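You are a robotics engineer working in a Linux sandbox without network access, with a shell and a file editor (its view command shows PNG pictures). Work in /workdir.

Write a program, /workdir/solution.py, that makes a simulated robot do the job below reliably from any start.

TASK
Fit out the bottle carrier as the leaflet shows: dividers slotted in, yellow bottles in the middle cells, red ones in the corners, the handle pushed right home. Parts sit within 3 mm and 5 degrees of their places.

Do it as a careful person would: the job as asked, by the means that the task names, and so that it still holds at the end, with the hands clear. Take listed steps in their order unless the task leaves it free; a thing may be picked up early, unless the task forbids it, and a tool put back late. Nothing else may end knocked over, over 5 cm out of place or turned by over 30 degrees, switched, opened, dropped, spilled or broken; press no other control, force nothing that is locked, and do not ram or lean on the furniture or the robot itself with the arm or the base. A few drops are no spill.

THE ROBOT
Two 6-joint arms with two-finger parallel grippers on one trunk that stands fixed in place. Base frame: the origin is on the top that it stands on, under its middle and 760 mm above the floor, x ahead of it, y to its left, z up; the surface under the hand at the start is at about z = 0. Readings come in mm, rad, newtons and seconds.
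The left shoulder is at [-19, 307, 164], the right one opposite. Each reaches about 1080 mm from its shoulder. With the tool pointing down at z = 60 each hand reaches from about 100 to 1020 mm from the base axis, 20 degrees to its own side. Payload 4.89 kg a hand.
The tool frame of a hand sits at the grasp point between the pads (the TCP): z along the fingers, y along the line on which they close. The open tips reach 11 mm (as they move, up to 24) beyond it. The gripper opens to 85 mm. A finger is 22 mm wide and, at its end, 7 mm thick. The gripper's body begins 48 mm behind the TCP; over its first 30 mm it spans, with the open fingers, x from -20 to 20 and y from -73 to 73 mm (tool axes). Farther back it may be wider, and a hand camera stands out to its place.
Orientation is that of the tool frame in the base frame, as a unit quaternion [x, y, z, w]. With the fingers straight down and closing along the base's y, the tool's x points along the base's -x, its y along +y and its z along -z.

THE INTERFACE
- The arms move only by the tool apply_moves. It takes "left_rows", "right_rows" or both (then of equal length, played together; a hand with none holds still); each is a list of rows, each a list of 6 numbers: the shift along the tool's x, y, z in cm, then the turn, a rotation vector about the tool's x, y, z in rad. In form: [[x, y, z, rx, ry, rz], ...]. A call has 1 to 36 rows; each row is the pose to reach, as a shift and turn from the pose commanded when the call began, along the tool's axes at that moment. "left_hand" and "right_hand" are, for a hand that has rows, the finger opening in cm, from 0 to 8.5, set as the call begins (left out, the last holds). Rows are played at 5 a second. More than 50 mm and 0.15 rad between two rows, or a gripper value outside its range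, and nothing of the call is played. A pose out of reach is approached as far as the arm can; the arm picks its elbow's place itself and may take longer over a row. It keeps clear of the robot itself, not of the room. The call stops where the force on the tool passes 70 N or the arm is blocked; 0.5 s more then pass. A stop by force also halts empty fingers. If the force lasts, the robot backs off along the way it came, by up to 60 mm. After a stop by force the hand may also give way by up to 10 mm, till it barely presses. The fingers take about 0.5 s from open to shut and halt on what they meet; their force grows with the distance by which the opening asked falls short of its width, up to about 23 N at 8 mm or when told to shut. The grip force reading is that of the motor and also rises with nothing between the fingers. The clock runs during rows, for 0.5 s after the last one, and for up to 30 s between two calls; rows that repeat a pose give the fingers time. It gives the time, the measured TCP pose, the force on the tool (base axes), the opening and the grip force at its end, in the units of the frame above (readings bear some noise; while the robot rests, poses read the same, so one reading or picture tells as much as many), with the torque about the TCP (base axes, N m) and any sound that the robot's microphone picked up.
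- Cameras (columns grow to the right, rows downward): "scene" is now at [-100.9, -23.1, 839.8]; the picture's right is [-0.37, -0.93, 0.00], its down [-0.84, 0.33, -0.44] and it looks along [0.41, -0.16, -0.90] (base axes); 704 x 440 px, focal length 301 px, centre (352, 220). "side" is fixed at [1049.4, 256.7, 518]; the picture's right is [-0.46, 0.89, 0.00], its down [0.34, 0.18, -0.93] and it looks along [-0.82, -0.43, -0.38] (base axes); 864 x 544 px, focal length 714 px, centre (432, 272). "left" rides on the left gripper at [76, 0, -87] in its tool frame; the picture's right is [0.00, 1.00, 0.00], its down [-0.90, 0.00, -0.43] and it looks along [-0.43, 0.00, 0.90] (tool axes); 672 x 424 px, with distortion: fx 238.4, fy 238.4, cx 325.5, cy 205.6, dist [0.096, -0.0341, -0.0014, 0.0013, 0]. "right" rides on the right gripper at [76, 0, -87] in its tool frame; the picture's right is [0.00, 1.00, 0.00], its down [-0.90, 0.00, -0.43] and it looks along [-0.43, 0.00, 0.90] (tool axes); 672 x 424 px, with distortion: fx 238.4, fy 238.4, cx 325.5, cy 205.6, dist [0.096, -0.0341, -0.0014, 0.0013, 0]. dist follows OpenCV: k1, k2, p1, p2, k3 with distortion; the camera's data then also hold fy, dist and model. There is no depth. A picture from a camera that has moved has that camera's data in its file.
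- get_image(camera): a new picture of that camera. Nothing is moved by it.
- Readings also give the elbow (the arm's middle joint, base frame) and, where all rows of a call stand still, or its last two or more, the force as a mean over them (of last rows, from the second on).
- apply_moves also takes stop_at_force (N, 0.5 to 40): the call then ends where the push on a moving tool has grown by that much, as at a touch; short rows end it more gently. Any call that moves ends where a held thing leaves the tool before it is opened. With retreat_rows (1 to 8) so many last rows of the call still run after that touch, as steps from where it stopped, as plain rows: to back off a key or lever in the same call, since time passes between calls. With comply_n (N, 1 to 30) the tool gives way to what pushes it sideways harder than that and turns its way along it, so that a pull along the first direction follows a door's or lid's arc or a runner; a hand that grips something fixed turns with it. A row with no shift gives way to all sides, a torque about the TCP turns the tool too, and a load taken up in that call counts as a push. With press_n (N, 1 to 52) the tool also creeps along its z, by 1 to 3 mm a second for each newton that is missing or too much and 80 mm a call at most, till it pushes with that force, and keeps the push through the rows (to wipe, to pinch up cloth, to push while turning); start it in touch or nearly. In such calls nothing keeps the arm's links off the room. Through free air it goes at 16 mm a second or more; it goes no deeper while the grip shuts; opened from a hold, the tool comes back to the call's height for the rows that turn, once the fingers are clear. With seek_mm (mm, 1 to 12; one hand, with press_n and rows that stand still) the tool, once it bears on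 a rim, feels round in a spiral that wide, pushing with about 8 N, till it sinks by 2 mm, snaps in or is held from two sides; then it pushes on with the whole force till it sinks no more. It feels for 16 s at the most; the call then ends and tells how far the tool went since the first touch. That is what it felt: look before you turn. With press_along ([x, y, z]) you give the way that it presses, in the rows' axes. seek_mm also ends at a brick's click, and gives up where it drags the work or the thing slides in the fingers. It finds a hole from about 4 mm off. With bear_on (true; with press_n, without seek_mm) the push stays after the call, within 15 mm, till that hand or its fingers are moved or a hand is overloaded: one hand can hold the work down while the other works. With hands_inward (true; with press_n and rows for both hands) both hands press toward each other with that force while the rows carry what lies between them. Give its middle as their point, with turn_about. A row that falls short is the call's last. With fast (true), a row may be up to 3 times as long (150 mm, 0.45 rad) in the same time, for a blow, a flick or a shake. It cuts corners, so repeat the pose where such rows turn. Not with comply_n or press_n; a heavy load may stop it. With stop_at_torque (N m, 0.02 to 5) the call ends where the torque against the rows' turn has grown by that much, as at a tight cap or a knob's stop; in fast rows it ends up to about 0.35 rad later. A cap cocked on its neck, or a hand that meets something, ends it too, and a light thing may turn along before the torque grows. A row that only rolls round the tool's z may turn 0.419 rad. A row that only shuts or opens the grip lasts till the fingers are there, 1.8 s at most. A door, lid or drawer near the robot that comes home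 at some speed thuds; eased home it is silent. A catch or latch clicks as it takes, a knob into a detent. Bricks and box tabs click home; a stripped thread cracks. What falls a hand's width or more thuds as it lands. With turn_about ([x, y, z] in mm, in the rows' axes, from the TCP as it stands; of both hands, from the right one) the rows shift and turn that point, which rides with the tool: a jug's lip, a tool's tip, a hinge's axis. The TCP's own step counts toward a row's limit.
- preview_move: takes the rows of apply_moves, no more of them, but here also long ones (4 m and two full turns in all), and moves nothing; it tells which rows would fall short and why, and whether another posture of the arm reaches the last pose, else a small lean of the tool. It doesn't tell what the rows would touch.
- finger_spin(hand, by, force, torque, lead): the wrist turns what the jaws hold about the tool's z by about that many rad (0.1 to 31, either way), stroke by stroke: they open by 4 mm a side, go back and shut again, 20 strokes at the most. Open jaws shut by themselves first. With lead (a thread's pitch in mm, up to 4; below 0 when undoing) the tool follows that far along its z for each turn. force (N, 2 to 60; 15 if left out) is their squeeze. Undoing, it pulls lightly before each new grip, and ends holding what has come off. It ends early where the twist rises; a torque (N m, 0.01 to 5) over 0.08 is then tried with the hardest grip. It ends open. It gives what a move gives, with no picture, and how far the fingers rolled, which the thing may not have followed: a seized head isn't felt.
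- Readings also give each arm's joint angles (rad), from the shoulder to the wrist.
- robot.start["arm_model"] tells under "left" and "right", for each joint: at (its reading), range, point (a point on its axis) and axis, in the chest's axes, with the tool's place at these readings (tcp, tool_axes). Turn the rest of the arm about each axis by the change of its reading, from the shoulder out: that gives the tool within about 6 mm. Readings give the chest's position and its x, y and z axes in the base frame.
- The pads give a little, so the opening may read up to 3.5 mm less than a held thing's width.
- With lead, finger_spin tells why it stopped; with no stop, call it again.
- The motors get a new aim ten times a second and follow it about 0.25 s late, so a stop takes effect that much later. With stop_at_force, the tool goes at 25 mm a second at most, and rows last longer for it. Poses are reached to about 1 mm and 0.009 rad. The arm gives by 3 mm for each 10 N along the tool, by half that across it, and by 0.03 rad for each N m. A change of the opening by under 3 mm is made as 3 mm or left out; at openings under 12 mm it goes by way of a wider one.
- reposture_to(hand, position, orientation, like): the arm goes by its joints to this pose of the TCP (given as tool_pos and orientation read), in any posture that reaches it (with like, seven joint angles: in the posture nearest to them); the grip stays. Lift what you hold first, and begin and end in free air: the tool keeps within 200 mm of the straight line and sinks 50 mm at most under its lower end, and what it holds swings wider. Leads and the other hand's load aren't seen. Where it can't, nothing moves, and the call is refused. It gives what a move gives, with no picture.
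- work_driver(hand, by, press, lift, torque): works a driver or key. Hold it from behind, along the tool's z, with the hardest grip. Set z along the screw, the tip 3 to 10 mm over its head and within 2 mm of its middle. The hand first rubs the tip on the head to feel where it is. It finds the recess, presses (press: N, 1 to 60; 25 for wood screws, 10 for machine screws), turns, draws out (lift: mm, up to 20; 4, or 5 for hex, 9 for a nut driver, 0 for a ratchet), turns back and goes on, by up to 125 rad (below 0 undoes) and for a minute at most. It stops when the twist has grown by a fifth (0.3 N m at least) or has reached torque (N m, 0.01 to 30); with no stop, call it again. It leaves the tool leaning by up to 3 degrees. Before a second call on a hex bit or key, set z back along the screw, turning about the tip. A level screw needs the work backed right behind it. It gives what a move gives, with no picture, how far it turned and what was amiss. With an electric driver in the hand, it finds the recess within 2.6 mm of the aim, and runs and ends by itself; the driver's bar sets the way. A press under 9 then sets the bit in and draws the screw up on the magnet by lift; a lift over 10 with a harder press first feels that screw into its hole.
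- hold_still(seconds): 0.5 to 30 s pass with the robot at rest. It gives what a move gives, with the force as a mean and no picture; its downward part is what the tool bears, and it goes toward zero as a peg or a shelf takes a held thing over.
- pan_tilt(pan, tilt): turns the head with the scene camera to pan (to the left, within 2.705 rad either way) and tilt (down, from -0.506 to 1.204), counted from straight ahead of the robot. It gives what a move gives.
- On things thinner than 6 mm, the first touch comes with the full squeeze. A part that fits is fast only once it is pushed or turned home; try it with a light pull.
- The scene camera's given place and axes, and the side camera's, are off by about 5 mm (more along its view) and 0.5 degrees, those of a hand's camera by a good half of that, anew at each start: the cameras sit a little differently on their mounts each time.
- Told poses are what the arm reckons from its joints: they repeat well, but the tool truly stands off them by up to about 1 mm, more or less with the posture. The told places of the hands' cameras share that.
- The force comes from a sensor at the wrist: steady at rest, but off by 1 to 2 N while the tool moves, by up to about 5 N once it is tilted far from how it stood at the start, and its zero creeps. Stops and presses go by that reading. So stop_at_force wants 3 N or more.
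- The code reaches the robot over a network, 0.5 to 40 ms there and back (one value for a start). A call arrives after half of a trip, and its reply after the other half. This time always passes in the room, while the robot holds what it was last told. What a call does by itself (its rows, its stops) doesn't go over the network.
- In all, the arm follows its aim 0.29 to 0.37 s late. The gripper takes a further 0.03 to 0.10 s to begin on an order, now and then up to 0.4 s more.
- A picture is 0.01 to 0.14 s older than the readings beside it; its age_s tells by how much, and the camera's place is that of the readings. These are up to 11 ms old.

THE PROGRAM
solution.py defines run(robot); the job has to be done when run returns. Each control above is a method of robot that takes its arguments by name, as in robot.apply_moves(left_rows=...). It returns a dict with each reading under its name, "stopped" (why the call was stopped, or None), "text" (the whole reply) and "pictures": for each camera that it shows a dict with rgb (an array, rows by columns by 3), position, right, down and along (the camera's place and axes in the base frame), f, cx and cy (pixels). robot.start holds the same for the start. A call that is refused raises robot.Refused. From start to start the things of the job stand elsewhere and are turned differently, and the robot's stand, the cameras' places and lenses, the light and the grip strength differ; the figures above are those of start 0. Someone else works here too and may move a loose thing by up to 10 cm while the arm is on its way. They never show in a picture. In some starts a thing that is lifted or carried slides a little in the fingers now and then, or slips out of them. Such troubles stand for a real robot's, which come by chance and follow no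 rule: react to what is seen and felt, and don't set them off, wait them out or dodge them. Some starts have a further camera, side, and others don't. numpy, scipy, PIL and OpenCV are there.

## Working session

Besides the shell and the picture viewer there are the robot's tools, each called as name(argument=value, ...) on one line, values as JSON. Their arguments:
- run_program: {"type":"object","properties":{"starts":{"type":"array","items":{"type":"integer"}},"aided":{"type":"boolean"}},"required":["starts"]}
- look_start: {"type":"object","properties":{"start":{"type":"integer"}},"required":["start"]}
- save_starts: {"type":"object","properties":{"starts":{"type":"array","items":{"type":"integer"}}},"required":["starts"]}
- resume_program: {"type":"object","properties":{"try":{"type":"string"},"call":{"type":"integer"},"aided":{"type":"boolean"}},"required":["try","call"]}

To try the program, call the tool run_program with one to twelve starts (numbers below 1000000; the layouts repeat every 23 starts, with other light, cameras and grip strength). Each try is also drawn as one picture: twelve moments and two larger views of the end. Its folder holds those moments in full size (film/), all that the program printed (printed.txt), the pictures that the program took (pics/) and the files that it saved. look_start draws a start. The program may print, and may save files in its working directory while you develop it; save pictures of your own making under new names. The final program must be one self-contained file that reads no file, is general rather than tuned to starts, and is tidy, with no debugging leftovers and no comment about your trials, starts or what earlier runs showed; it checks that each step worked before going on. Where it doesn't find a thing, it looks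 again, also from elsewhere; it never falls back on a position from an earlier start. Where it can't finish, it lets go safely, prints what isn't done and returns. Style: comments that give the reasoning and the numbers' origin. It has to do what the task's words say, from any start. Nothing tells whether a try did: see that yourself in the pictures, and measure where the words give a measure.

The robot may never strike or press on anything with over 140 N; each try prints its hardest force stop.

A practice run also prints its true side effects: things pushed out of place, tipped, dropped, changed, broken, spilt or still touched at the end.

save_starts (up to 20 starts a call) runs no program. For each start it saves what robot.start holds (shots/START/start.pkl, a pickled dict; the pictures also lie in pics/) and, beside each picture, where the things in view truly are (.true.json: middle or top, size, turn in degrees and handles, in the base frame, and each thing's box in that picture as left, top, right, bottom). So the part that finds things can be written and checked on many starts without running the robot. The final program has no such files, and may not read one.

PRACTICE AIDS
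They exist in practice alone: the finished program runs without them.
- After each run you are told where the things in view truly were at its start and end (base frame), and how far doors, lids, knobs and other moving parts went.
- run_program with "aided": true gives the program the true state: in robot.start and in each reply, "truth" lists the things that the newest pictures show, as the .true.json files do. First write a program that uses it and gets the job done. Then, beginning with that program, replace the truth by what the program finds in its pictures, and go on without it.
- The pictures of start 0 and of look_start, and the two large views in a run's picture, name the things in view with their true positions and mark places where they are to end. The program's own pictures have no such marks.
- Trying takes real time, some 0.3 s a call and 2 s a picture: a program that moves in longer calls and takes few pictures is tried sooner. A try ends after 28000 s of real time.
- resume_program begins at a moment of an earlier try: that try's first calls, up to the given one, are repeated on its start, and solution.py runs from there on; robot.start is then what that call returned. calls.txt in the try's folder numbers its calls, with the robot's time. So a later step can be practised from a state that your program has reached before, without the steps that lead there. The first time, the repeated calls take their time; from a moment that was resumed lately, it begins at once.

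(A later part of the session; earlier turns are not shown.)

```bash
cd /workdir; cat src/d_motion.py
```

```text
# ------------------------------------------------------------------ moving

# A parked hand is high up and points ahead, which keeps its whole arm out of the other one's way.
PARK = {hand: hand_down((400, 286 * SIDE[hand], 730), 0, -60) for hand in HANDS}
ARM_GAP = 55.0          # the controller halts when the model's balls of the two arms are 36 mm apart
SELF_GAP = 25.0
LINK_GAP = 15.0         # forearm and wrist keep this much more from things than the hand, as no sensor tells their touch
HEIGHTS = (300, 350, 410, 480, 560)     # of the tool, for ways over things


class Stuck(Exception):
    """The job cannot go on from here."""


def raised(T, z):
    return pose((T[0, 3], T[1, 3], z), T[:3, :3])


def between(A, B, share):
    turned = rotation(share * rotation_vector(A[:3, :3].T @ B[:3, :3]))
    return pose(A[:3, 3] + share * (B[:3, 3] - A[:3, 3]), A[:3, :3] @ turned)


def straight(A, B, count):
    return [between(A, B, share) for share in np.linspace(0, 1, count)]


def distinct(poses):
    return [poses[0], *(B for A, B in zip(poses, poses[1:]) if max(gap(A, B)) > 0.01)]


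def level_swing(arm, A, B):
    """A straight way from A to B (a function of the share covered) that turns about the vertical, so that a load stays
    upright. It turns whichever way the wrist's range allows. None if neither does."""
    least = (heading(B[:3, 1]) - heading(A[:3, 1]) + 180) % 360 - 180
    for yaw in (least, least - np.copysign(360, least)):
        def at(share):
            axes = (turn(Z, share * yaw) @ between(A, turn(Z, -yaw) @ B, share))[:3, :3]
            return pose(A[:3, 3] + share * (B - A)[:3, 3], axes)

        joints = [arm.joints(at(share)) for share in np.linspace(0, 1, 25)]
        if all(q is not None for q in joints) and np.abs(np.diff(joints, axis=0)).max() < 1:
            return at
    return None


def glide(arm, A, B, step=45.0, twist=7.5, loaded=False):
    """Poses from A to B, at most step mm and twist degrees apart, that start and end gently. None if out of reach.

    A short way is straight. A long one with an empty hand is even in the joints, which keeps it within their ranges."""
    qa, qb = arm.joints(A), arm.joints(B, spare=0.7)
    if qa is None or qb is None:
        return None
    if gap(A, B)[1] < 35 and np.linalg.norm((B - A)[:2, 3]) < 180 and abs(qb[5] - qa[5]) < 2:
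        at, shares = partial(between, A, B), np.linspace(0, 1, 2)
    else:
        at, shares = level_swing(arm, A, B) if loaded else lambda share: arm.tool(qa + share * (qb - qa)), np.linspace(0, 1, 25)
    if at is None:
        return None
    coarse = [at(share) for share in shares]
    effort = np.cumsum([0] + [np.max(np.divide(gap(P, Q), (step, twist))) + 1e-6 for P, Q in zip(coarse, coarse[1:])])
    count = int(np.ceil(effort[-1])) + 2
    speed = np.minimum(3, np.minimum(np.arange(count) + 1, count - np.arange(count)))
    return [at(share) for share in np.interp(np.cumsum(speed) / speed.sum() * effort[-1], effort, shares)]


def empty_ways(start, goal):
    """Ways for an empty hand, the lowest first. Near its own foot an arm has little room, so some bend outwards."""
    ways = [[start, goal]]
    for z in (max(start[2, 3], goal[2, 3]), *HEIGHTS):
        up, over = raised(start, max(z, start[2, 3])), raised(goal, max(z, goal[2, 3]))
        outside = hand_down((420, (start[1, 3] + goal[1, 3]) / 2, max(up[2, 3], over[2, 3])))
        ways += [[start, up, over, goal], [start, up, outside, over, goal]]
    return ways


def loaded_ways(start, goal, balls, things):
    """Ways for a hand with a part (its balls in the tool's frame): low, and over the free table before the carrier
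    rather than over other things, so that a part that slips does no harm and can be taken again."""

    def exposure(way):
        """The way's length, with each mm counted up to 21 times where the part is over a thing or within 20 mm of it."""
        total = 0
        for A, B in zip(way, way[1:]):
            shadows = np.linspace(place(A, balls[:, :3]), place(B, balls[:, :3]), 16) * (1, 1, 0) + 30 * Z
            distances = [solid.distance(place(inverse(thing.pose), shadows)) for thing in things for solid in SOLIDS[thing.kind]]
            room = (np.min(distances, axis=0) - balls[:, 3]).min(1)
            total += np.linalg.norm((B - A)[:2, 3]) * np.mean(1 + np.clip(20 - room, 0, 20))
        return total

    # Beyond x = 430 the hand would come too near to the far side of the table.
    lanes = [[start, pose((x, start[1, 3] + aside, 0), start[:3, :3]), pose((x, goal[1, 3], 0), goal[:3, :3]), goal]
             for x in (min(goal[0, 3], 430), 400, 430) for aside in range(-120, 121, 30)]
    lanes = sorted([[start, goal], *lanes], key=exposure)[:3] + [[start, goal]]
    return [[start, *(raised(T, z) for T in lane), goal]
            for lane in lanes for z in sorted((start[2, 3], goal[2, 3], *HEIGHTS)) if z >= start[2, 3]]


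class Body:
    """The two arms. Long moves are checked against the things that are known before they are played."""

    def __init__(self, robot):
        self.robot, self.now = robot, robot.start
        self.arms = {hand: Arm(hand, self.now["arm_model"][hand], np.array(self.now["chest position"])) for hand in HANDS}
        self.aim = {hand: self.tool(hand) for hand in HANDS}    # the commanded pose, from which rows count
        self.things = []                                        # all that has been located
        self.shunned = []                                       # tool poses short of which the fingers met something
        self.load = {hand: None for hand in HANDS}              # (thing, the tool's pose in the thing's frame)
        self.parked = {hand: np.vstack([*arm.links(arm.joints(PARK[hand])), place_balls(PARK[hand], gripper_balls(85))])
                       for hand, arm in self.arms.items()}

    def tool(self, hand):
        return pose(self.now[hand + "_tool_pos"], Rotation.from_quat(self.now[hand + "_orientation"]).as_matrix())

    def width(self, hand):
        return self.now[hand + "_width"]

    def joints(self, hand):
        return np.delete(self.now[hand + "_joint angles"], 2)   # the third entry is a dummy

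    def balls(self, hand):
        """The whole arm as it stands."""
        return np.vstack([*self.arms[hand].links(self.joints(hand)), place_balls(self.tool(hand), gripper_balls(self.width(hand)))])

    def room(self, hand, poses, opening, load=None, but=(), ground=0.0, need=-np.inf, other=None):
        """The least clearance of the arm, its hand and its load over these tool poses; gives up below need.

        The other arm counts as parked, unless its balls are given."""
        things = [thing for thing in self.things if thing not in but and not (load and thing is load[0])]
        other = self.parked[OTHER[hand]] if other is None else other
        own = gripper_balls(opening)
        if load:
            own = np.vstack([own, place_balls(inverse(load[1]), PART_BALLS[load[0].kind])])
        least = 40.0
        for T in poses:
            q = self.arms[hand].joints(T)
            if q is None:
                return -np.inf
            inner, outer = self.arms[hand].links(q)
            front = np.vstack([outer, place_balls(T, own)])
            least = clearance(outer, things, least + LINK_GAP) - LINK_GAP
            least = min(clearance(np.vstack([inner, front]), things, least), lowest(front) - ground + 1,
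                        ball_gap(inner, front[len(outer):]) - SELF_GAP, ball_gap(other, np.vstack([inner, front])) - ARM_GAP)
            if least < need:
                break
        return least

    def play(self, hand, poses, opening=None, touch=None):
        """One call. Returns None if the hand got there, else "touched", "lost" or "short"."""
        back = inverse(self.aim[hand])
        call = {hand + "_rows": [[*map(float, (back @ T)[:3, 3] / 10), *map(float, rotation_vector(back @ T))] for T in poses]}
        if opening is not None:
            call[hand + "_hand"] = float(opening) / 10
        if touch:
            call["stop_at_force"] = touch
        self.now = self.robot.apply_moves(**call)
        stopped, off = self.now["stopped"], gap(self.tool(hand), poses[-1])
        if stopped or off[0] > 8 or off[1] > 3:
            self.aim[hand] = self.tool(hand)
            return "short" if not stopped else "lost" if "left the tool" in stopped else "touched"
        # Rows count from the controller's own aim, which is not told; leaning on the reading keeps ours from drifting.
        self.aim[hand] = between(poses[-1], self.tool(hand), 0.3)
        return None

    def follow(self, hand, legs, opening=None, touch=None):
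        """Play lists of poses, as many to a call as fit. The last row is repeated, as the arm lags by a third of a second."""
        calls = [[]]
        for leg in legs:
            for piece in np.array_split(np.array(leg), len(leg) // 36 + 1):
                if len(calls[-1]) + len(piece) > 35:
                    calls.append([])
                calls[-1] += list(piece)
        for poses in calls:
            trouble = self.play(hand, poses + poses[-1:], opening, touch)
            if trouble:
                return trouble
        return None

    def legs(self, hand, start, goals, load, step=45.0, twist=7.5):
        legs = [glide(self.arms[hand], A, B, step, twist, bool(load)) for A, B in zip([start, *goals], goals)]
        return None if any(leg is None for leg in legs) else legs

    def go(self, hand, *goals, step=45.0, twist=7.5, opening=None, touch=None):
        """Straight from pose to pose, unchecked: for short moves whose room was checked when they were chosen."""
        legs = self.legs(hand, self.aim[hand], goals, self.load[hand], step, twist)
        return "short" if legs is None else self.follow(hand, legs, opening, touch)

    def grip(self, hand, opening):
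        """Four rows and the half second after them cover the fingers' travel and their latest start."""
        return self.play(hand, [self.aim[hand]] * 4, opening)

    def route(self, hand, start, goal, opening, load, other):
        """Legs of the first way to the goal that keeps 15 mm clear (or as much as its ends do), else of the clearest."""
        room = partial(self.room, hand, opening=opening, load=load, ground=CLIP_TOP, other=other)
        wanted = min(15.0, room([start, goal]) - 1)
        if load:
            balls = place_balls(inverse(load[1]), PART_BALLS[load[0].kind][::4])
            ways = loaded_ways(start, goal, balls, [thing for thing in self.things if thing is not load[0]])
        else:
            ways = empty_ways(start, goal)
        best, most = None, min(5.0, wanted - 2)
        for way in ways:
            legs = self.legs(hand, start, distinct(way)[1:] or [goal], load, 30 if load else 45)
            least = -np.inf if legs is None else room(sum(legs, []), need=most)
            if least > most:
                best, most = legs, least
                if least >= wanted:
                    break
        return best

    def travel(self, hand, goal, opening=None, touch=None):
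        """Go to the goal round everything that is known, after sending the other arm away. Returns as play does."""
        if goal is not PARK[hand]:
            self.park(OTHER[hand])
        legs = self.route(hand, self.aim[hand], goal, max(self.width(hand), opening or 0), self.load[hand], self.balls(OTHER[hand]))
        return "short" if legs is None else self.follow(hand, legs, opening, touch)

    def usual(self, hand):
        """Whether the arm is in the posture that Arm reckons with. It may start with its shoulder or its wrist flipped."""
        q = self.arms[hand].joints(self.tool(hand))
        return q is not None and np.abs(q - self.joints(hand)).max() < 0.2

    def park(self, hand):
        arrived = self.usual(hand) and (gap(self.tool(hand), PARK[hand])[0] < 20 or not self.travel(hand, PARK[hand]))
        if not arrived and not any(self.reposture(hand, pieces) for pieces in (7, 5, 3, 1)):
            raise Stuck(f"the {hand} arm could not get out of the way")

    def reposture(self, hand, pieces):
        """Park an arm by turning its joints evenly, which lifts all of it away from the table.

        In one piece the tool would swing wider than the controller allows."""
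        arm = self.arms[hand]
        for q in np.linspace(self.joints(hand), arm.joints(PARK[hand]), pieces + 1)[1:]:
            T = arm.tool(q)
            try:
                self.now = self.robot.reposture_to(hand=hand, position=T[:3, 3].tolist(), like=np.insert(q, 2, 0).tolist(),
                                                   orientation=Rotation.from_matrix(T[:3, :3]).as_quat().tolist())
            except self.robot.Refused:
                return False
            self.aim[hand] = self.tool(hand)
        return self.usual(hand)
```

```bash
cd /workdir; cat src/e_vision.py src/f_finding.py
```

```text
# ------------------------------------------------------------------ pictures


def nudge(step):
    """The pose of a small step: a shift in mm and a turn in degrees about x, y and z."""
    return pose(step[:3], rotation(np.radians(step[3:])))


CLEAR_EDGE = 0.04       # a change of 4 % a pixel is about three times what wood grain and noise give
BEARINGS = 12


def edge_votes(rgb):
    """For each of twelve bearings, how clearly (0 to 1) an edge runs that way at each pixel."""
    gx, gy = cv2.Sobel(rgb, -1, 1, 0, scale=1 / 8), cv2.Sobel(rgb, -1, 0, 1, scale=1 / 8)
    xx, xy, yy = (gx * gx).sum(2), (gx * gy).sum(2), (gy * gy).sum(2)
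    # Relative to the local brightness, so that shade matters little; 40 keeps the grain of dark places down.
    power = (xx + yy) / (np.linalg.norm(cv2.blur(rgb, (7, 7)), axis=2) + 40) ** 2
    clear, doubled = power / (power + (2 * CLEAR_EDGE) ** 2), np.arctan2(-2 * xy, yy - xx)
    return np.array([clear * np.exp(6 * (np.cos(doubled - np.float32(2 * np.pi * k / BEARINGS)) - 1)) for k in range(BEARINGS)])


def soften(votes, blur):
    """Blurred, so that a coarse search does not step over an edge, and less their surroundings, so that clutter earns nothing."""
    return np.array([cv2.GaussianBlur(layer, (0, 0), blur) - cv2.blur(layer, (21, 21)) for layer in votes])


def bearing_index(directions):
    return np.rint(np.arctan2(directions[..., 1], directions[..., 0]) * BEARINGS / np.pi).astype(int) % BEARINGS


class View:
    """One picture, with the camera's pose and the balls of the robot that may stand in its way."""

    def __init__(self, picture, correction, blockers):
        self.rgb = cv2.GaussianBlur(picture["rgb"].astype(np.float32), (0, 0), 0.6)
        axes = Rotation.from_matrix(np.array([picture["right"], picture["down"], picture["along"]]).T).as_matrix()
        self.told = pose(picture["position"], axes)
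        self.pose = self.told @ correction
        self.focal = np.array([picture["f"], picture.get("fy", picture["f"])])
        self.centre = np.array([picture["cx"], picture["cy"]])
        self.distortion = picture.get("dist", np.zeros(5))
        self.blockers = blockers

    @cached_property
    def votes(self):
        """Edge votes for a coarse and for a fine search, as bytes to spare memory."""
        votes = edge_votes(self.rgb)
        return [np.rint(127 * soften(votes, blur)).astype(np.int8) for blur in (2.0, 0.7)]

    def pixels(self, points, camera=None):
        camera = self.pose if camera is None else camera
        local = (points - camera[:3, 3]) @ camera[:3, :3]
        x, y = (local[..., k] / np.maximum(local[..., 2], 1e-3) for k in (0, 1))
        k1, k2, p1, p2, k3 = self.distortion
        r2 = np.minimum(x * x + y * y, 2.6)     # beyond the picture's corners the polynomial would fold back
        stretch = 1 + r2 * (k1 + r2 * (k2 + r2 * k3))
        x, y = np.clip(x, -9, 9), np.clip(y, -9, 9)
        bent = np.stack([x * stretch + 2 * p1 * x * y + p2 * (r2 + 2 * x * x), y * stretch + p1 * (r2 + 2 * y * y) + 2 * p2 * x * y], -1)
        return bent * self.focal + self.centre

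    def framed(self, pixels, margin=3):
        return np.all((pixels > margin) & (pixels < np.array(self.rgb.shape[1::-1]) - 1 - margin), axis=-1)

    def sees(self, points, things):
        """Which points are in the picture and hidden neither by the robot nor by one of the things."""
        seen = self.framed(self.pixels(points))
        eye = self.pose[:3, 3]
        rays, balls = points[seen] - eye, self.blockers[:, :3] - eye
        reach = np.linalg.norm(rays, axis=1)[:, None]
        along = rays @ balls.T / reach
        blocked = (along > 0) & (along < reach) & ((balls ** 2).sum(1) - along ** 2 < self.blockers[:, 3] ** 2)
        seen[seen] = ~blocked.any(1)
        for thing in things:
            back = inverse(thing.pose)
            for solid in OPAQUE[thing.kind]:
                # Shrunk a little, so that a body does not hide its own edges.
                seen[seen] = ~solid.hides(place(back, eye), place(back, points[seen]), -0.3)
        return seen

    def sample(self, pixels, image=None):
        image = self.rgb if image is None else image
        flat = pixels.reshape(len(pixels), -1, 2).astype(np.float32)
        return cv2.remap(image, flat, None, cv2.INTER_LINEAR, borderMode=cv2.BORDER_REPLICATE).reshape(*pixels.shape[:-1], *image.shape[2:])


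# ------------------------------------------------------------------ outlines


def strokes(lines, spacing):
    """Points along straight lines, short of their ends, and the lines' directions there."""
    points, directions = [], []
    for a, b in np.array(lines, float):
        count = max(1, int(np.linalg.norm(b - a) / spacing))
        points.append(a + np.outer((np.arange(count) + 0.5) / count, b - a))
        directions.append(np.tile(unit(b - a), (count, 1)))
    return np.vstack(points), np.vstack(directions)


def chain(corners):
    return list(zip(corners, corners[1:]))


def carrier_outline():
    # The boards' edges are bevelled, so the inner ones show 0.9 and 0.4 mm outside the inner faces.
    end_inner, half_inner = END_INNER + 0.9, HALF_INNER + 0.4
    lines = []
    for s in (-1, 1):
        lines += [((-END_INNER, s * v, WALL_TOP), (END_INNER, s * v, WALL_TOP)) for v in (half_inner, HALF_OUTER)]
        lines += chain([(-END_OUTER, s * HALF_OUTER, 0), (END_OUTER, s * HALF_OUTER, 0)])
        lines += chain([(s * END_OUTER, -HALF_OUTER, 0), (s * END_OUTER, HALF_OUTER, 0)])
        for u, shape in ((end_inner, END_SHAPE[1:4]), (END_OUTER, END_SHAPE[:4])):
            lines.append(((s * u, -14, END_TOP), (s * u, 14, END_TOP)))
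            for t in (-1, 1):
                lines += chain([(s * u, t * v, z) for v, z in shape])
    return strokes(lines, 4.0)


def sheet_outline(kind, eye):
    height = SHEET_SIZE[kind][1]
    slot = (height - SLOT_DEPTH, height - CHAMFER) if kind == "long" else (CHAMFER, SLOT_DEPTH)
    along, across = [], []
    for leaf in leaves(kind):
        along += [(leaf[0], leaf[1]), (leaf[4], leaf[5])]
        for foot, brow in ((leaf[3], leaf[4]), (leaf[6], leaf[5])):     # the two chamfers at the leaf's top
            at_slot = abs(foot[0]) < 50
            along.append([(foot[0], z) for z in (slot if at_slot else (CHAMFER, height - CHAMFER))])
            beyond = np.sign(foot[0] - brow[0]) * (eye[0] - foot[0])
            if at_slot and kind == "short":     # the web above its slot leaves a dark groove beside each leaf
                across += [brow, (foot[0], height)]
            elif beyond < height - eye[2]:      # the chamfer faces away from the eye
                across.append(brow)
            else:
                across += [foot, brow] if at_slot and beyond > 0 else [foot]
    # Seen edge-on from above, as in the hand, only the short edges across its top tell where a divider is along its
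    # length and how it is pitched. The long ones are then thinned out, or their slight bias would outvote these.
    edge_on = abs(eye[1]) < 8 and eye[2] > height + 30
    lengthwise = strokes([[(x, s * SHEET / 2, z) for x, z in line] for line in along for s in (-1, 1)], 25 if edge_on else 4)
    crosswise = strokes([((x, -1.8, z), (x, 1.8, z)) for x, z in across], 0.6 if edge_on else 1.2)
    return np.vstack([lengthwise[0], crosswise[0]]), np.vstack([lengthwise[1], crosswise[1]])


def turned_outline(shape, eye):
    """The silhouette of a turned shape with flat ends, and the whole rim of an end that faces the eye."""
    out, bearing = np.hypot(*eye[:2]), np.arctan2(eye[1], eye[0])
    rings = np.array([(0, shape[0][1]), *shape, (0, shape[-1][1])], float)
    rise = np.diff(rings, axis=0)
    # A point of a band faces the eye where swing * cos(its angle from the eye's bearing) + level > 0.
    swing, level = rise[:, 1] * out, -rise[:, 1] * rings[:-1, 0] - rise[:, 0] * (eye[2] - rings[:-1, 1])
    lines = []
    for k, (radius, z) in enumerate(shape):
        angles = np.linspace(-np.pi, np.pi, int(2 * radius) + 1)
        facing = np.cos((angles[1:] + angles[:-1]) / 2)[:, None] * swing[k:k + 2] + level[k:k + 2] > 0
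        arcs = chain([(radius * np.cos(bearing + a), radius * np.sin(bearing + a), z) for a in angles])
        lines += [arc for arc, (below, above) in zip(arcs, facing) if below != above or (above and k in (0, len(shape) - 1))]
        if k and abs(level[k]) < swing[k]:
            for a in bearing + np.arccos(-level[k] / swing[k]) * np.array([-1, 1]):
                lines.append([(r * np.cos(a), r * np.sin(a), height) for r, height in shape[k - 1:k + 1]])
    return lines


CARRIER_OUTLINE = carrier_outline()


def outline(thing, eye):
    """Points on the edges that a thing may show to an eye (in its own frame), and the edges' directions."""
    if thing.kind == "carrier":
        return CARRIER_OUTLINE
    if thing.kind in SHEET_SIZE:
        return sheet_outline(thing.kind, eye)
    shapes = (BARE_FILLING, CAP) if thing.kind == "bottle" and thing.pose[2, 2] < 0.5 else TURNED[thing.kind]
    return strokes([line for shape in shapes for line in turned_outline(shape, eye)], 4.0)


class Edges:
    """The edges of a thing as one view should show them."""

    def __init__(self, view, thing, others):
        points, directions = outline(thing, place(inverse(thing.pose), view.pose[:3, 3]))
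        world = place(thing.pose, points)
        at = view.pixels(world)
        run = view.pixels(place(thing.pose, points + directions)) - at
        # An edge that points at the camera has no direction in the picture.
        keep = np.linalg.norm(run, axis=1) * np.linalg.norm(world - view.pose[:3, 3], axis=1) > 0.25 * view.focal[0]
        keep[keep] = view.sees(world[keep], [thing, *others])
        self.view, self.points, self.at, self.along = view, points[keep], at[keep], unit(run[keep])
        self.across = self.along[:, ::-1] * (1, -1)

    def shifts(self, where, camera=None):
        """How far each edge point moves across its edge when thing and camera are at these poses."""
        return ((self.view.pixels(place(where, self.points), camera) - self.at) * self.across).sum(1)

    def votes(self, poses, fine):
        """For each of many poses of the thing, the sum of the picture's votes along its edges."""
        table = self.view.votes[fine]
        pixels = self.view.pixels(self.points @ poses[:, :3, :3].transpose(0, 2, 1) + poses[:, None, :3, 3])
        columns, rows = np.moveaxis(np.rint(pixels).astype(int), -1, 0)
        return table[bearing_index(self.along), np.clip(rows, 0, table.shape[1] - 1), np.clip(columns, 0, table.shape[2] - 1)].sum(1)

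    def nearest(self, spread):
        """For each point the offset of the clearest edge within about spread pixels, and that edge's weight from 0 to 1."""
        if not len(self.at):
            return np.zeros((2, 0))
        steps = np.arange(-5.5, 5.6, 0.5)
        grid = (self.at[:, None, None] + steps[:, None, None] * self.across[:, None, None]
                + np.array([-1.5, 0, 1.5])[:, None] * self.along[:, None, None])
        colours = self.view.sample(grid).mean(2)
        sharp = np.linalg.norm(colours[:, 2:] - colours[:, :-2], axis=2) / (np.linalg.norm(colours, axis=2).mean(1, keepdims=True) + 40)
        before, peak, after, offsets = sharp[:, :-2], sharp[:, 1:-1], sharp[:, 2:], steps[2:-2]
        weight = np.where((peak > before) & (peak >= after), peak ** 2 / (peak ** 2 + CLEAR_EDGE ** 2), 0)
        best = (weight * np.exp(-0.5 * (offsets / spread) ** 2)).argmax(1)
        a, b, c, w = (values[np.arange(len(best)), best] for values in (before, peak, after, weight))
        return offsets[best] + 0.25 * (a - c) / np.minimum(a - 2 * b + c, -1e-9) * (w > 0), w


def slopes(function, count):
    """The derivatives of a function of so many numbers, at zero."""
    zero = function(np.zeros(count))
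    return np.array([(function(0.05 * step) - zero) / 0.05 for step in np.eye(count)]).T


def robust_step(slope, offsets, weights, prior, scale):
    """The least-squares step that explains the offsets, with outliers set aside. prior = (value so far, spread)."""
    step = np.zeros(slope.shape[1])
    for narrow in (3, 2, 1.4, 1, 1):
        w = weights / (1 + ((offsets - slope @ step) / (narrow * scale)) ** 2) ** 2
        normal = slope.T @ (w[:, None] * slope) + np.diag(prior[1] ** -2.0)
        step = np.linalg.solve(normal, slope.T @ (w * offsets) - prior[0] / prior[1] ** 2)
    return step, normal


class Fit:
    """A thing's pose after fitting its outline to pictures. Of the count outline points in view, the share support lies on edges."""

    def __init__(self, views, thing, others, ranges, pivot=None, search=True):
        """ranges: how far the thing may be off along and about each axis of the pivot frame (its own if None)."""
        self.views, self.thing, self.others = views, thing, [other for other in others if other is not thing]
        self.free, self.pivot = np.flatnonzero(ranges), thing.pose if pivot is None else pivot
        ranges = np.array(ranges, float)[self.free]
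        # In pixels. A bottle shows the edge of its glass against a light ground, and that of its filling against a dark one.
        on_edge = 1.2 if thing.kind == "bottle" else 0.8
        self.pose, self.support, self.count, self.numbers = thing.pose, 0.0, 0, np.zeros(len(ranges))
        for spread in [None] * search + [2.5, 1.5, 1.2]:
            edges = [Edges(view, Thing(thing.kind, self.pose), self.others) for view in views]
            slope = slopes(lambda step: np.concatenate([e.shifts(self.moved(self.numbers + step)[0]) for e in edges]), len(ranges))
            self.count = len(slope)
            if self.count < 12:
                self.support = 0.0
                return
            if spread is None:
                step = self.search(edges, slope, ranges)
            else:
                offsets, weights = np.hstack([e.nearest(spread) for e in edges])
                step, normal = robust_step(slope, offsets, weights, (self.numbers, ranges / 3), 0.8)
                self.support = float(np.mean(weights * (np.abs(offsets - slope @ step) < on_edge)))
            self.numbers = self.numbers + step
            self.pose = self.moved(self.numbers)[0]
        self.spread = np.sqrt(np.diag(np.linalg.inv(normal)))

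    def moved(self, numbers):
        """The thing's pose for each row of numbers."""
        steps = np.zeros((len(np.atleast_2d(numbers)), 6))
        steps[:, self.free] = numbers
        poses = np.tile(np.eye(4), (len(steps), 1, 1))
        poses[:, :3, :3], poses[:, :3, 3] = Rotation.from_rotvec(steps[:, 3:], degrees=True).as_matrix(), steps[:, :3]
        return self.pivot @ poses @ (inverse(self.pivot) @ self.thing.pose)

    def search(self, edges, slope, ranges):
        """Of all steps within the ranges, the one that lays most of the outline on edges. Coarse to fine."""
        pixel = 1 / np.maximum(np.percentile(np.abs(slope), 90, axis=0), 1e-3)     # what shifts the outline by a pixel
        centres, extent = np.zeros((1, len(ranges))), ranges
        for fine, stride in enumerate((2.5, 1.0)):
            counts = np.maximum(2 * extent / (stride * pixel), 1)
            while counts.prod() * len(centres) > 4000:
                counts = np.maximum(0.9 * counts, 1)
            counts = np.rint(counts).astype(int) | 1
            axes = [(np.arange(n) - n // 2) * 2 * r / n for n, r in zip(counts, extent)]
            steps = (centres[:, None] + np.stack(np.meshgrid(*axes), -1).reshape(-1, len(ranges))).reshape(-1, len(ranges))
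            poses = self.moved(steps)
            centres = steps[np.argsort(-sum(e.votes(poses, fine) for e in edges))[:10]]
            extent = np.minimum(extent, 1.5 * extent / counts)
        return centres[0]


def calibrate(views, carrier, others):
    """The correction of a camera's told mount, and the carrier's pose, from views of the carrier from several sides."""
    # Each view is first fitted by itself, as the mount's error puts the carrier elsewhere in each.
    edges, others = [], [other for other in others if other is not carrier]
    for view in views:
        fit = Fit([view], carrier, others, (15, 15, 0, 0, 0, 5))
        fit = Fit([view], Thing("carrier", fit.pose), others, (9, 9, 16, 0, 0, 1.5))
        fit = Fit([view], Thing("carrier", fit.pose), others, (4, 4, 7, 0.8, 0.8, 1.5), search=False)
        if fit.support > 0.5:
            edges.append(Edges(view, Thing("carrier", fit.pose), others))
    if len(edges) < 2:
        return None
    # A mount is off by about 3 mm, more along the view, and 0.3 degrees; the tool stands off its told place by up to 1 mm.
    spreads = np.r_[3, 3, 6, 0.4, 0.4, 0.4, 20, 20, 5, [0.25] * 3 * len(edges)]
    numbers = np.zeros(len(spreads))

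    def shifts(n):
        where = carrier.pose @ nudge([n[6], n[7], 0, 0, 0, n[8]])
        return np.concatenate([e.shifts(where, pose(off) @ e.view.told @ nudge(n[:6])) for e, off in zip(edges, n[9:].reshape(-1, 3))])

    offsets, weights = np.hstack([e.nearest(1.2) for e in edges])
    for scale in (8, 1.5, 0.7):
        slope = slopes(lambda step: shifts(numbers + step), len(numbers))
        numbers += robust_step(slope, offsets - shifts(numbers), weights / 4, (numbers, spreads), scale)[0]
    return nudge(numbers[:6]), carrier.pose @ nudge([numbers[6], numbers[7], 0, 0, 0, numbers[8]])
# ------------------------------------------------------------------ finding things on the table

GRID = 2.0
REACH_X, REACH_Y = np.arange(70, 560, GRID), np.arange(-690, 500, GRID)     # the table, as far as both arms work on it
ON_SIDE = turn(Y, 90)       # lays a turned part down, its z along x


def tints(rgb):
    """How far (0 to 1) each colour is that of the light wood, of a bottle's cap or filling, or of the green knob."""
    r, g, b = np.moveaxis(rgb, -1, 0)
    warmth, hue = (r - b) / (r + 10), (g - b) / np.maximum(r - b, 1)     # hue: 0 for red, 0.55 for the wood, 0.7 for yellow

    def above(value, limit, width):
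        return np.clip((value - limit) / width + 0.5, 0, 1)

    warm = above(warmth, 0.25, 0.15)
    return {"wood": warm * above(hue, 0.38, 0.15) * above(0.8, hue, 0.1),
            "red": warm * above(0.25, hue, 0.15),
            "yellow": warm * above(hue, 0.5, 0.15) * above(0.9, hue, 0.1),
            "green": above((g - np.maximum(r, b)) / (g + 10), 0.12, 0.15)}


def shows_colour(view, part, where):
    """Whether a picture has the colour of a bottle's cap or the handle's knob where it would be at this pose."""
    heights, colour, least = ((160, 164), part.colour, 0.85) if part.kind == "bottle" else ((230, 234, 238), "green", 0.5)
    pixels = view.pixels(place(where, [(x, y, z) for x in (-6, 6) for y in (-6, 6) for z in heights]))
    return np.mean(view.framed(pixels) * tints(view.sample(pixels))[colour]) > least


def strip(start, end, half, y=0.0):
    return chain([(start, y - half), (end, y - half), (end, y + half), (start, y + half), (start, y - half)])


class Pattern:
    """What a resting thing shows from above, in a level plane at some height over its origin: edges, and coloured spots."""

    def __init__(self, kind, height, lines, spots, colours, repeat, attitude=np.eye(4)):
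        self.kind, self.height, self.spots, self.colours, self.attitude = kind, height, np.array(spots, float), colours, attitude
        self.points, self.directions = strokes(lines, 8.0)
        self.yaws = np.arange(0, repeat, 3.0)       # after repeat degrees it looks the same


def sheet_pattern(kind):
    length, height = SHEET_SIZE[kind]
    ends = [((x, -SHEET / 2), (x, SHEET / 2)) for x in (-length / 2, length / 2)]
    return Pattern(kind, height, strip(-length / 2, length / 2, SHEET / 2) + 2 * ends,
                   [(x * length, 0) for x in (-0.45, -0.3, -0.1, 0.1, 0.3, 0.45)], ["wood"], 180)


def fallen_sheet_pattern(kind):
    """Only the slots tell its foot from its top, so they count three times."""
    length, height = SHEET_SIZE[kind]
    slot = (height - SLOT_DEPTH, height) if kind == "long" else (0, SLOT_DEPTH)
    slots = [[(x + s * SLOT_WIDTH / 2, z) for z in slot] for x in SLOTS[kind] for s in (-1, 1)]
    return Pattern(kind, SHEET / 2, strip(-length / 2, length / 2, height / 2, height / 2) + 3 * slots,
                   [(x * length, z * height) for x in (-0.42, -0.1, 0.1, 0.42) for z in (0.1, 0.5, 0.9)], ["wood"], 360, turn(X, -90))


def handle_pattern(slope):
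    """Its knob is higher than its tip by the slope, as it is on a flat top."""
    return Pattern("handle", 2 * slope, strip(0, ROD_LENGTH, ROD_RADIUS) + strip(ROD_LENGTH, HANDLE_LENGTH, KNOB_RADIUS),
                   [(x, y) for x in (229, 236) for y in (-5, 5)], ["green"], 360, turn(Y, -slope) @ ON_SIDE)


WALL_MIDDLE = (HALF_INNER + HALF_OUTER) / 2
PATTERNS = {
    "carrier": Pattern("carrier", WALL_TOP, [line for s in (-1, 1) for line in strip(-END_OUTER, END_OUTER, 4, s * WALL_MIDDLE)],
                       [(u, v) for u in (-98, -50, 0, 50, 98) for v in (-WALL_MIDDLE, WALL_MIDDLE)], ["wood"], 180),
    "long": sheet_pattern("long"),
    "short": sheet_pattern("short"),
    "fallen long": fallen_sheet_pattern("long"),
    "fallen short": fallen_sheet_pattern("short"),
    "handle": handle_pattern(0),
    "fallen handle": handle_pattern(np.degrees((KNOB_RADIUS - ROD_RADIUS) / ROD_LENGTH)),
    "bottle": Pattern("bottle", BOTTLE_HEIGHT, chain([CAP_RADIUS * np.array([np.cos(a), np.sin(a)]) for a in np.linspace(0, 2 * np.pi, 25)]),
                      [(0, 0), (9, 0), (0, 9), (-9, 0), (0, -9)], ["red", "yellow"], 1),
    "fallen bottle": Pattern("bottle", 0, strip(0, 90, BOTTLE_RADIUS)[::2] + 3 * strip(CAP_FOOT, BOTTLE_HEIGHT, CAP_RADIUS),
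                             [(8, 0), (75, 0), (95, 0), (157, -8), (157, 0), (157, 8)], ["red", "yellow"], 360, ON_SIDE),
}


def plan(views, z, things):
    """The views laid onto a level plane and averaged: edge votes and tints. Only what lies in the plane agrees in all."""
    points = np.stack([*np.meshgrid(REACH_X, REACH_Y), np.full((len(REACH_Y), len(REACH_X)), z)], -1)
    total, count = 0, 0
    for view in views:
        seen = view.sees(points[2::5, 2::5].reshape(-1, 3), things).reshape(points[2::5, 2::5].shape[:2])
        seen = cv2.resize(seen.astype(np.float32), points.shape[1::-1])
        rgb = view.sample(view.pixels(points))
        colours = tints(rgb)
        total, count = total + seen * np.array([*soften(edge_votes(rgb), 1.0), *colours.values()]), count + seen
    mean = total / (count + 0.3)
    return mean[:BEARINGS], dict(zip(colours, mean[BEARINGS:]))


def candidates(views, pattern, base, things):
    """The likeliest places for a pattern whose origin is at the height base, the best first."""
    votes, colours = plan(views, base + pattern.height, things)
    rim = int(HANDLE_LENGTH / GRID) + 5
    layers = np.pad(np.array([*votes, *(colours[name] for name in pattern.colours)]), ((0, 0), (rim, rim), (rim, rim)))
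    shape = votes.shape[1:]

    def mean(indices, points):
        total = np.zeros(shape, np.float32)
        for index, (x, y) in zip(indices, np.rint(points / GRID).astype(int) + rim):
            total += layers[index, y:y + shape[0], x:x + shape[1]]
        return total / len(points)

    best, best_yaw, best_colour = np.zeros(shape, np.float32), np.zeros(shape), np.zeros(shape, int)
    for yaw in pattern.yaws:
        R = turn(Z, yaw)[:2, :2].T
        edges = mean(bearing_index(pattern.directions @ R), pattern.points @ R)
        for k in range(len(pattern.colours)):
            score = edges * mean([BEARINGS + k] * len(pattern.spots), pattern.spots @ R)
            better = score > best
            best[better], best_yaw[better], best_colour[better] = score[better], yaw, k
    rows, columns = np.nonzero((best == cv2.dilate(best, np.ones((13, 13), np.uint8))) & (best > 0.01))
    for row, column in sorted(zip(rows, columns), key=lambda at: -best[at]):
        where = shift(REACH_X[column], REACH_Y[row], base) @ turn(Z, best_yaw[row, column]) @ pattern.attitude
        colour = pattern.colours[best_colour[row, column]] if pattern.kind == "bottle" else None
        yield best[row, column], Thing(pattern.kind, where, colour)


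def overlaps(thing, others):
    """Whether a thing would be inside the carrier, run through one of the others, or be one of them once more."""
    if thing.kind == "carrier":
        return False
    balls = place_balls(thing.pose, PART_BALLS[thing.kind])
    inside = [np.all(np.abs(place(inverse(other.pose), balls[:, :3])[:, :2]) < (END_OUTER, HALF_OUTER), axis=1).any()
              for other in others if other.kind == "carrier"]
    again = [np.linalg.norm(middle(other) - middle(thing)) < 25 for other in others if other.kind == thing.kind]
    return any(inside) or any(again) or clearance(balls, others) < -4


def likelier(known, other, margin):
    """Of two fits the first, which is nearer to what was known before, unless the other one is clearly better.

    A pose at which nearly all of the thing is hidden fits well by chance, so it also has to explain more of the picture."""
    better = other and other.support > known.support + margin and other.support * other.count > known.support * known.count
    return other if better else known


def refit(views, thing, others, slack, search=True):
    """Fit a resting thing that may have been shifted by up to slack mm and turned a little."""
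    vertical = np.arange(3) == np.argmax(np.abs(thing.pose[2, :3]))     # which of its own axes
    turnable = np.array([1, 1, thing.kind not in TURNED])

    def fit(height, tilt):
        ranges = np.r_[np.where(vertical, height, slack), np.where(vertical, 2 + slack / 3, tilt) * turnable]
        return Fit(views, thing, others, ranges, pose(middle(thing), thing.pose[:3, :3]), search)

    level = fit(1.5, 0)
    if search and (not vertical[2] if thing.kind in TURNED else vertical[1]):
        # One that lies on its side may be propped on a clip or on a board's edge, but it cannot sink into the table.
        propped = fit(15, 25)
        if lowest(place_balls(propped.pose, PART_BALLS[thing.kind])) > -4:
            return likelier(level, propped, 0.1)
    return level
```

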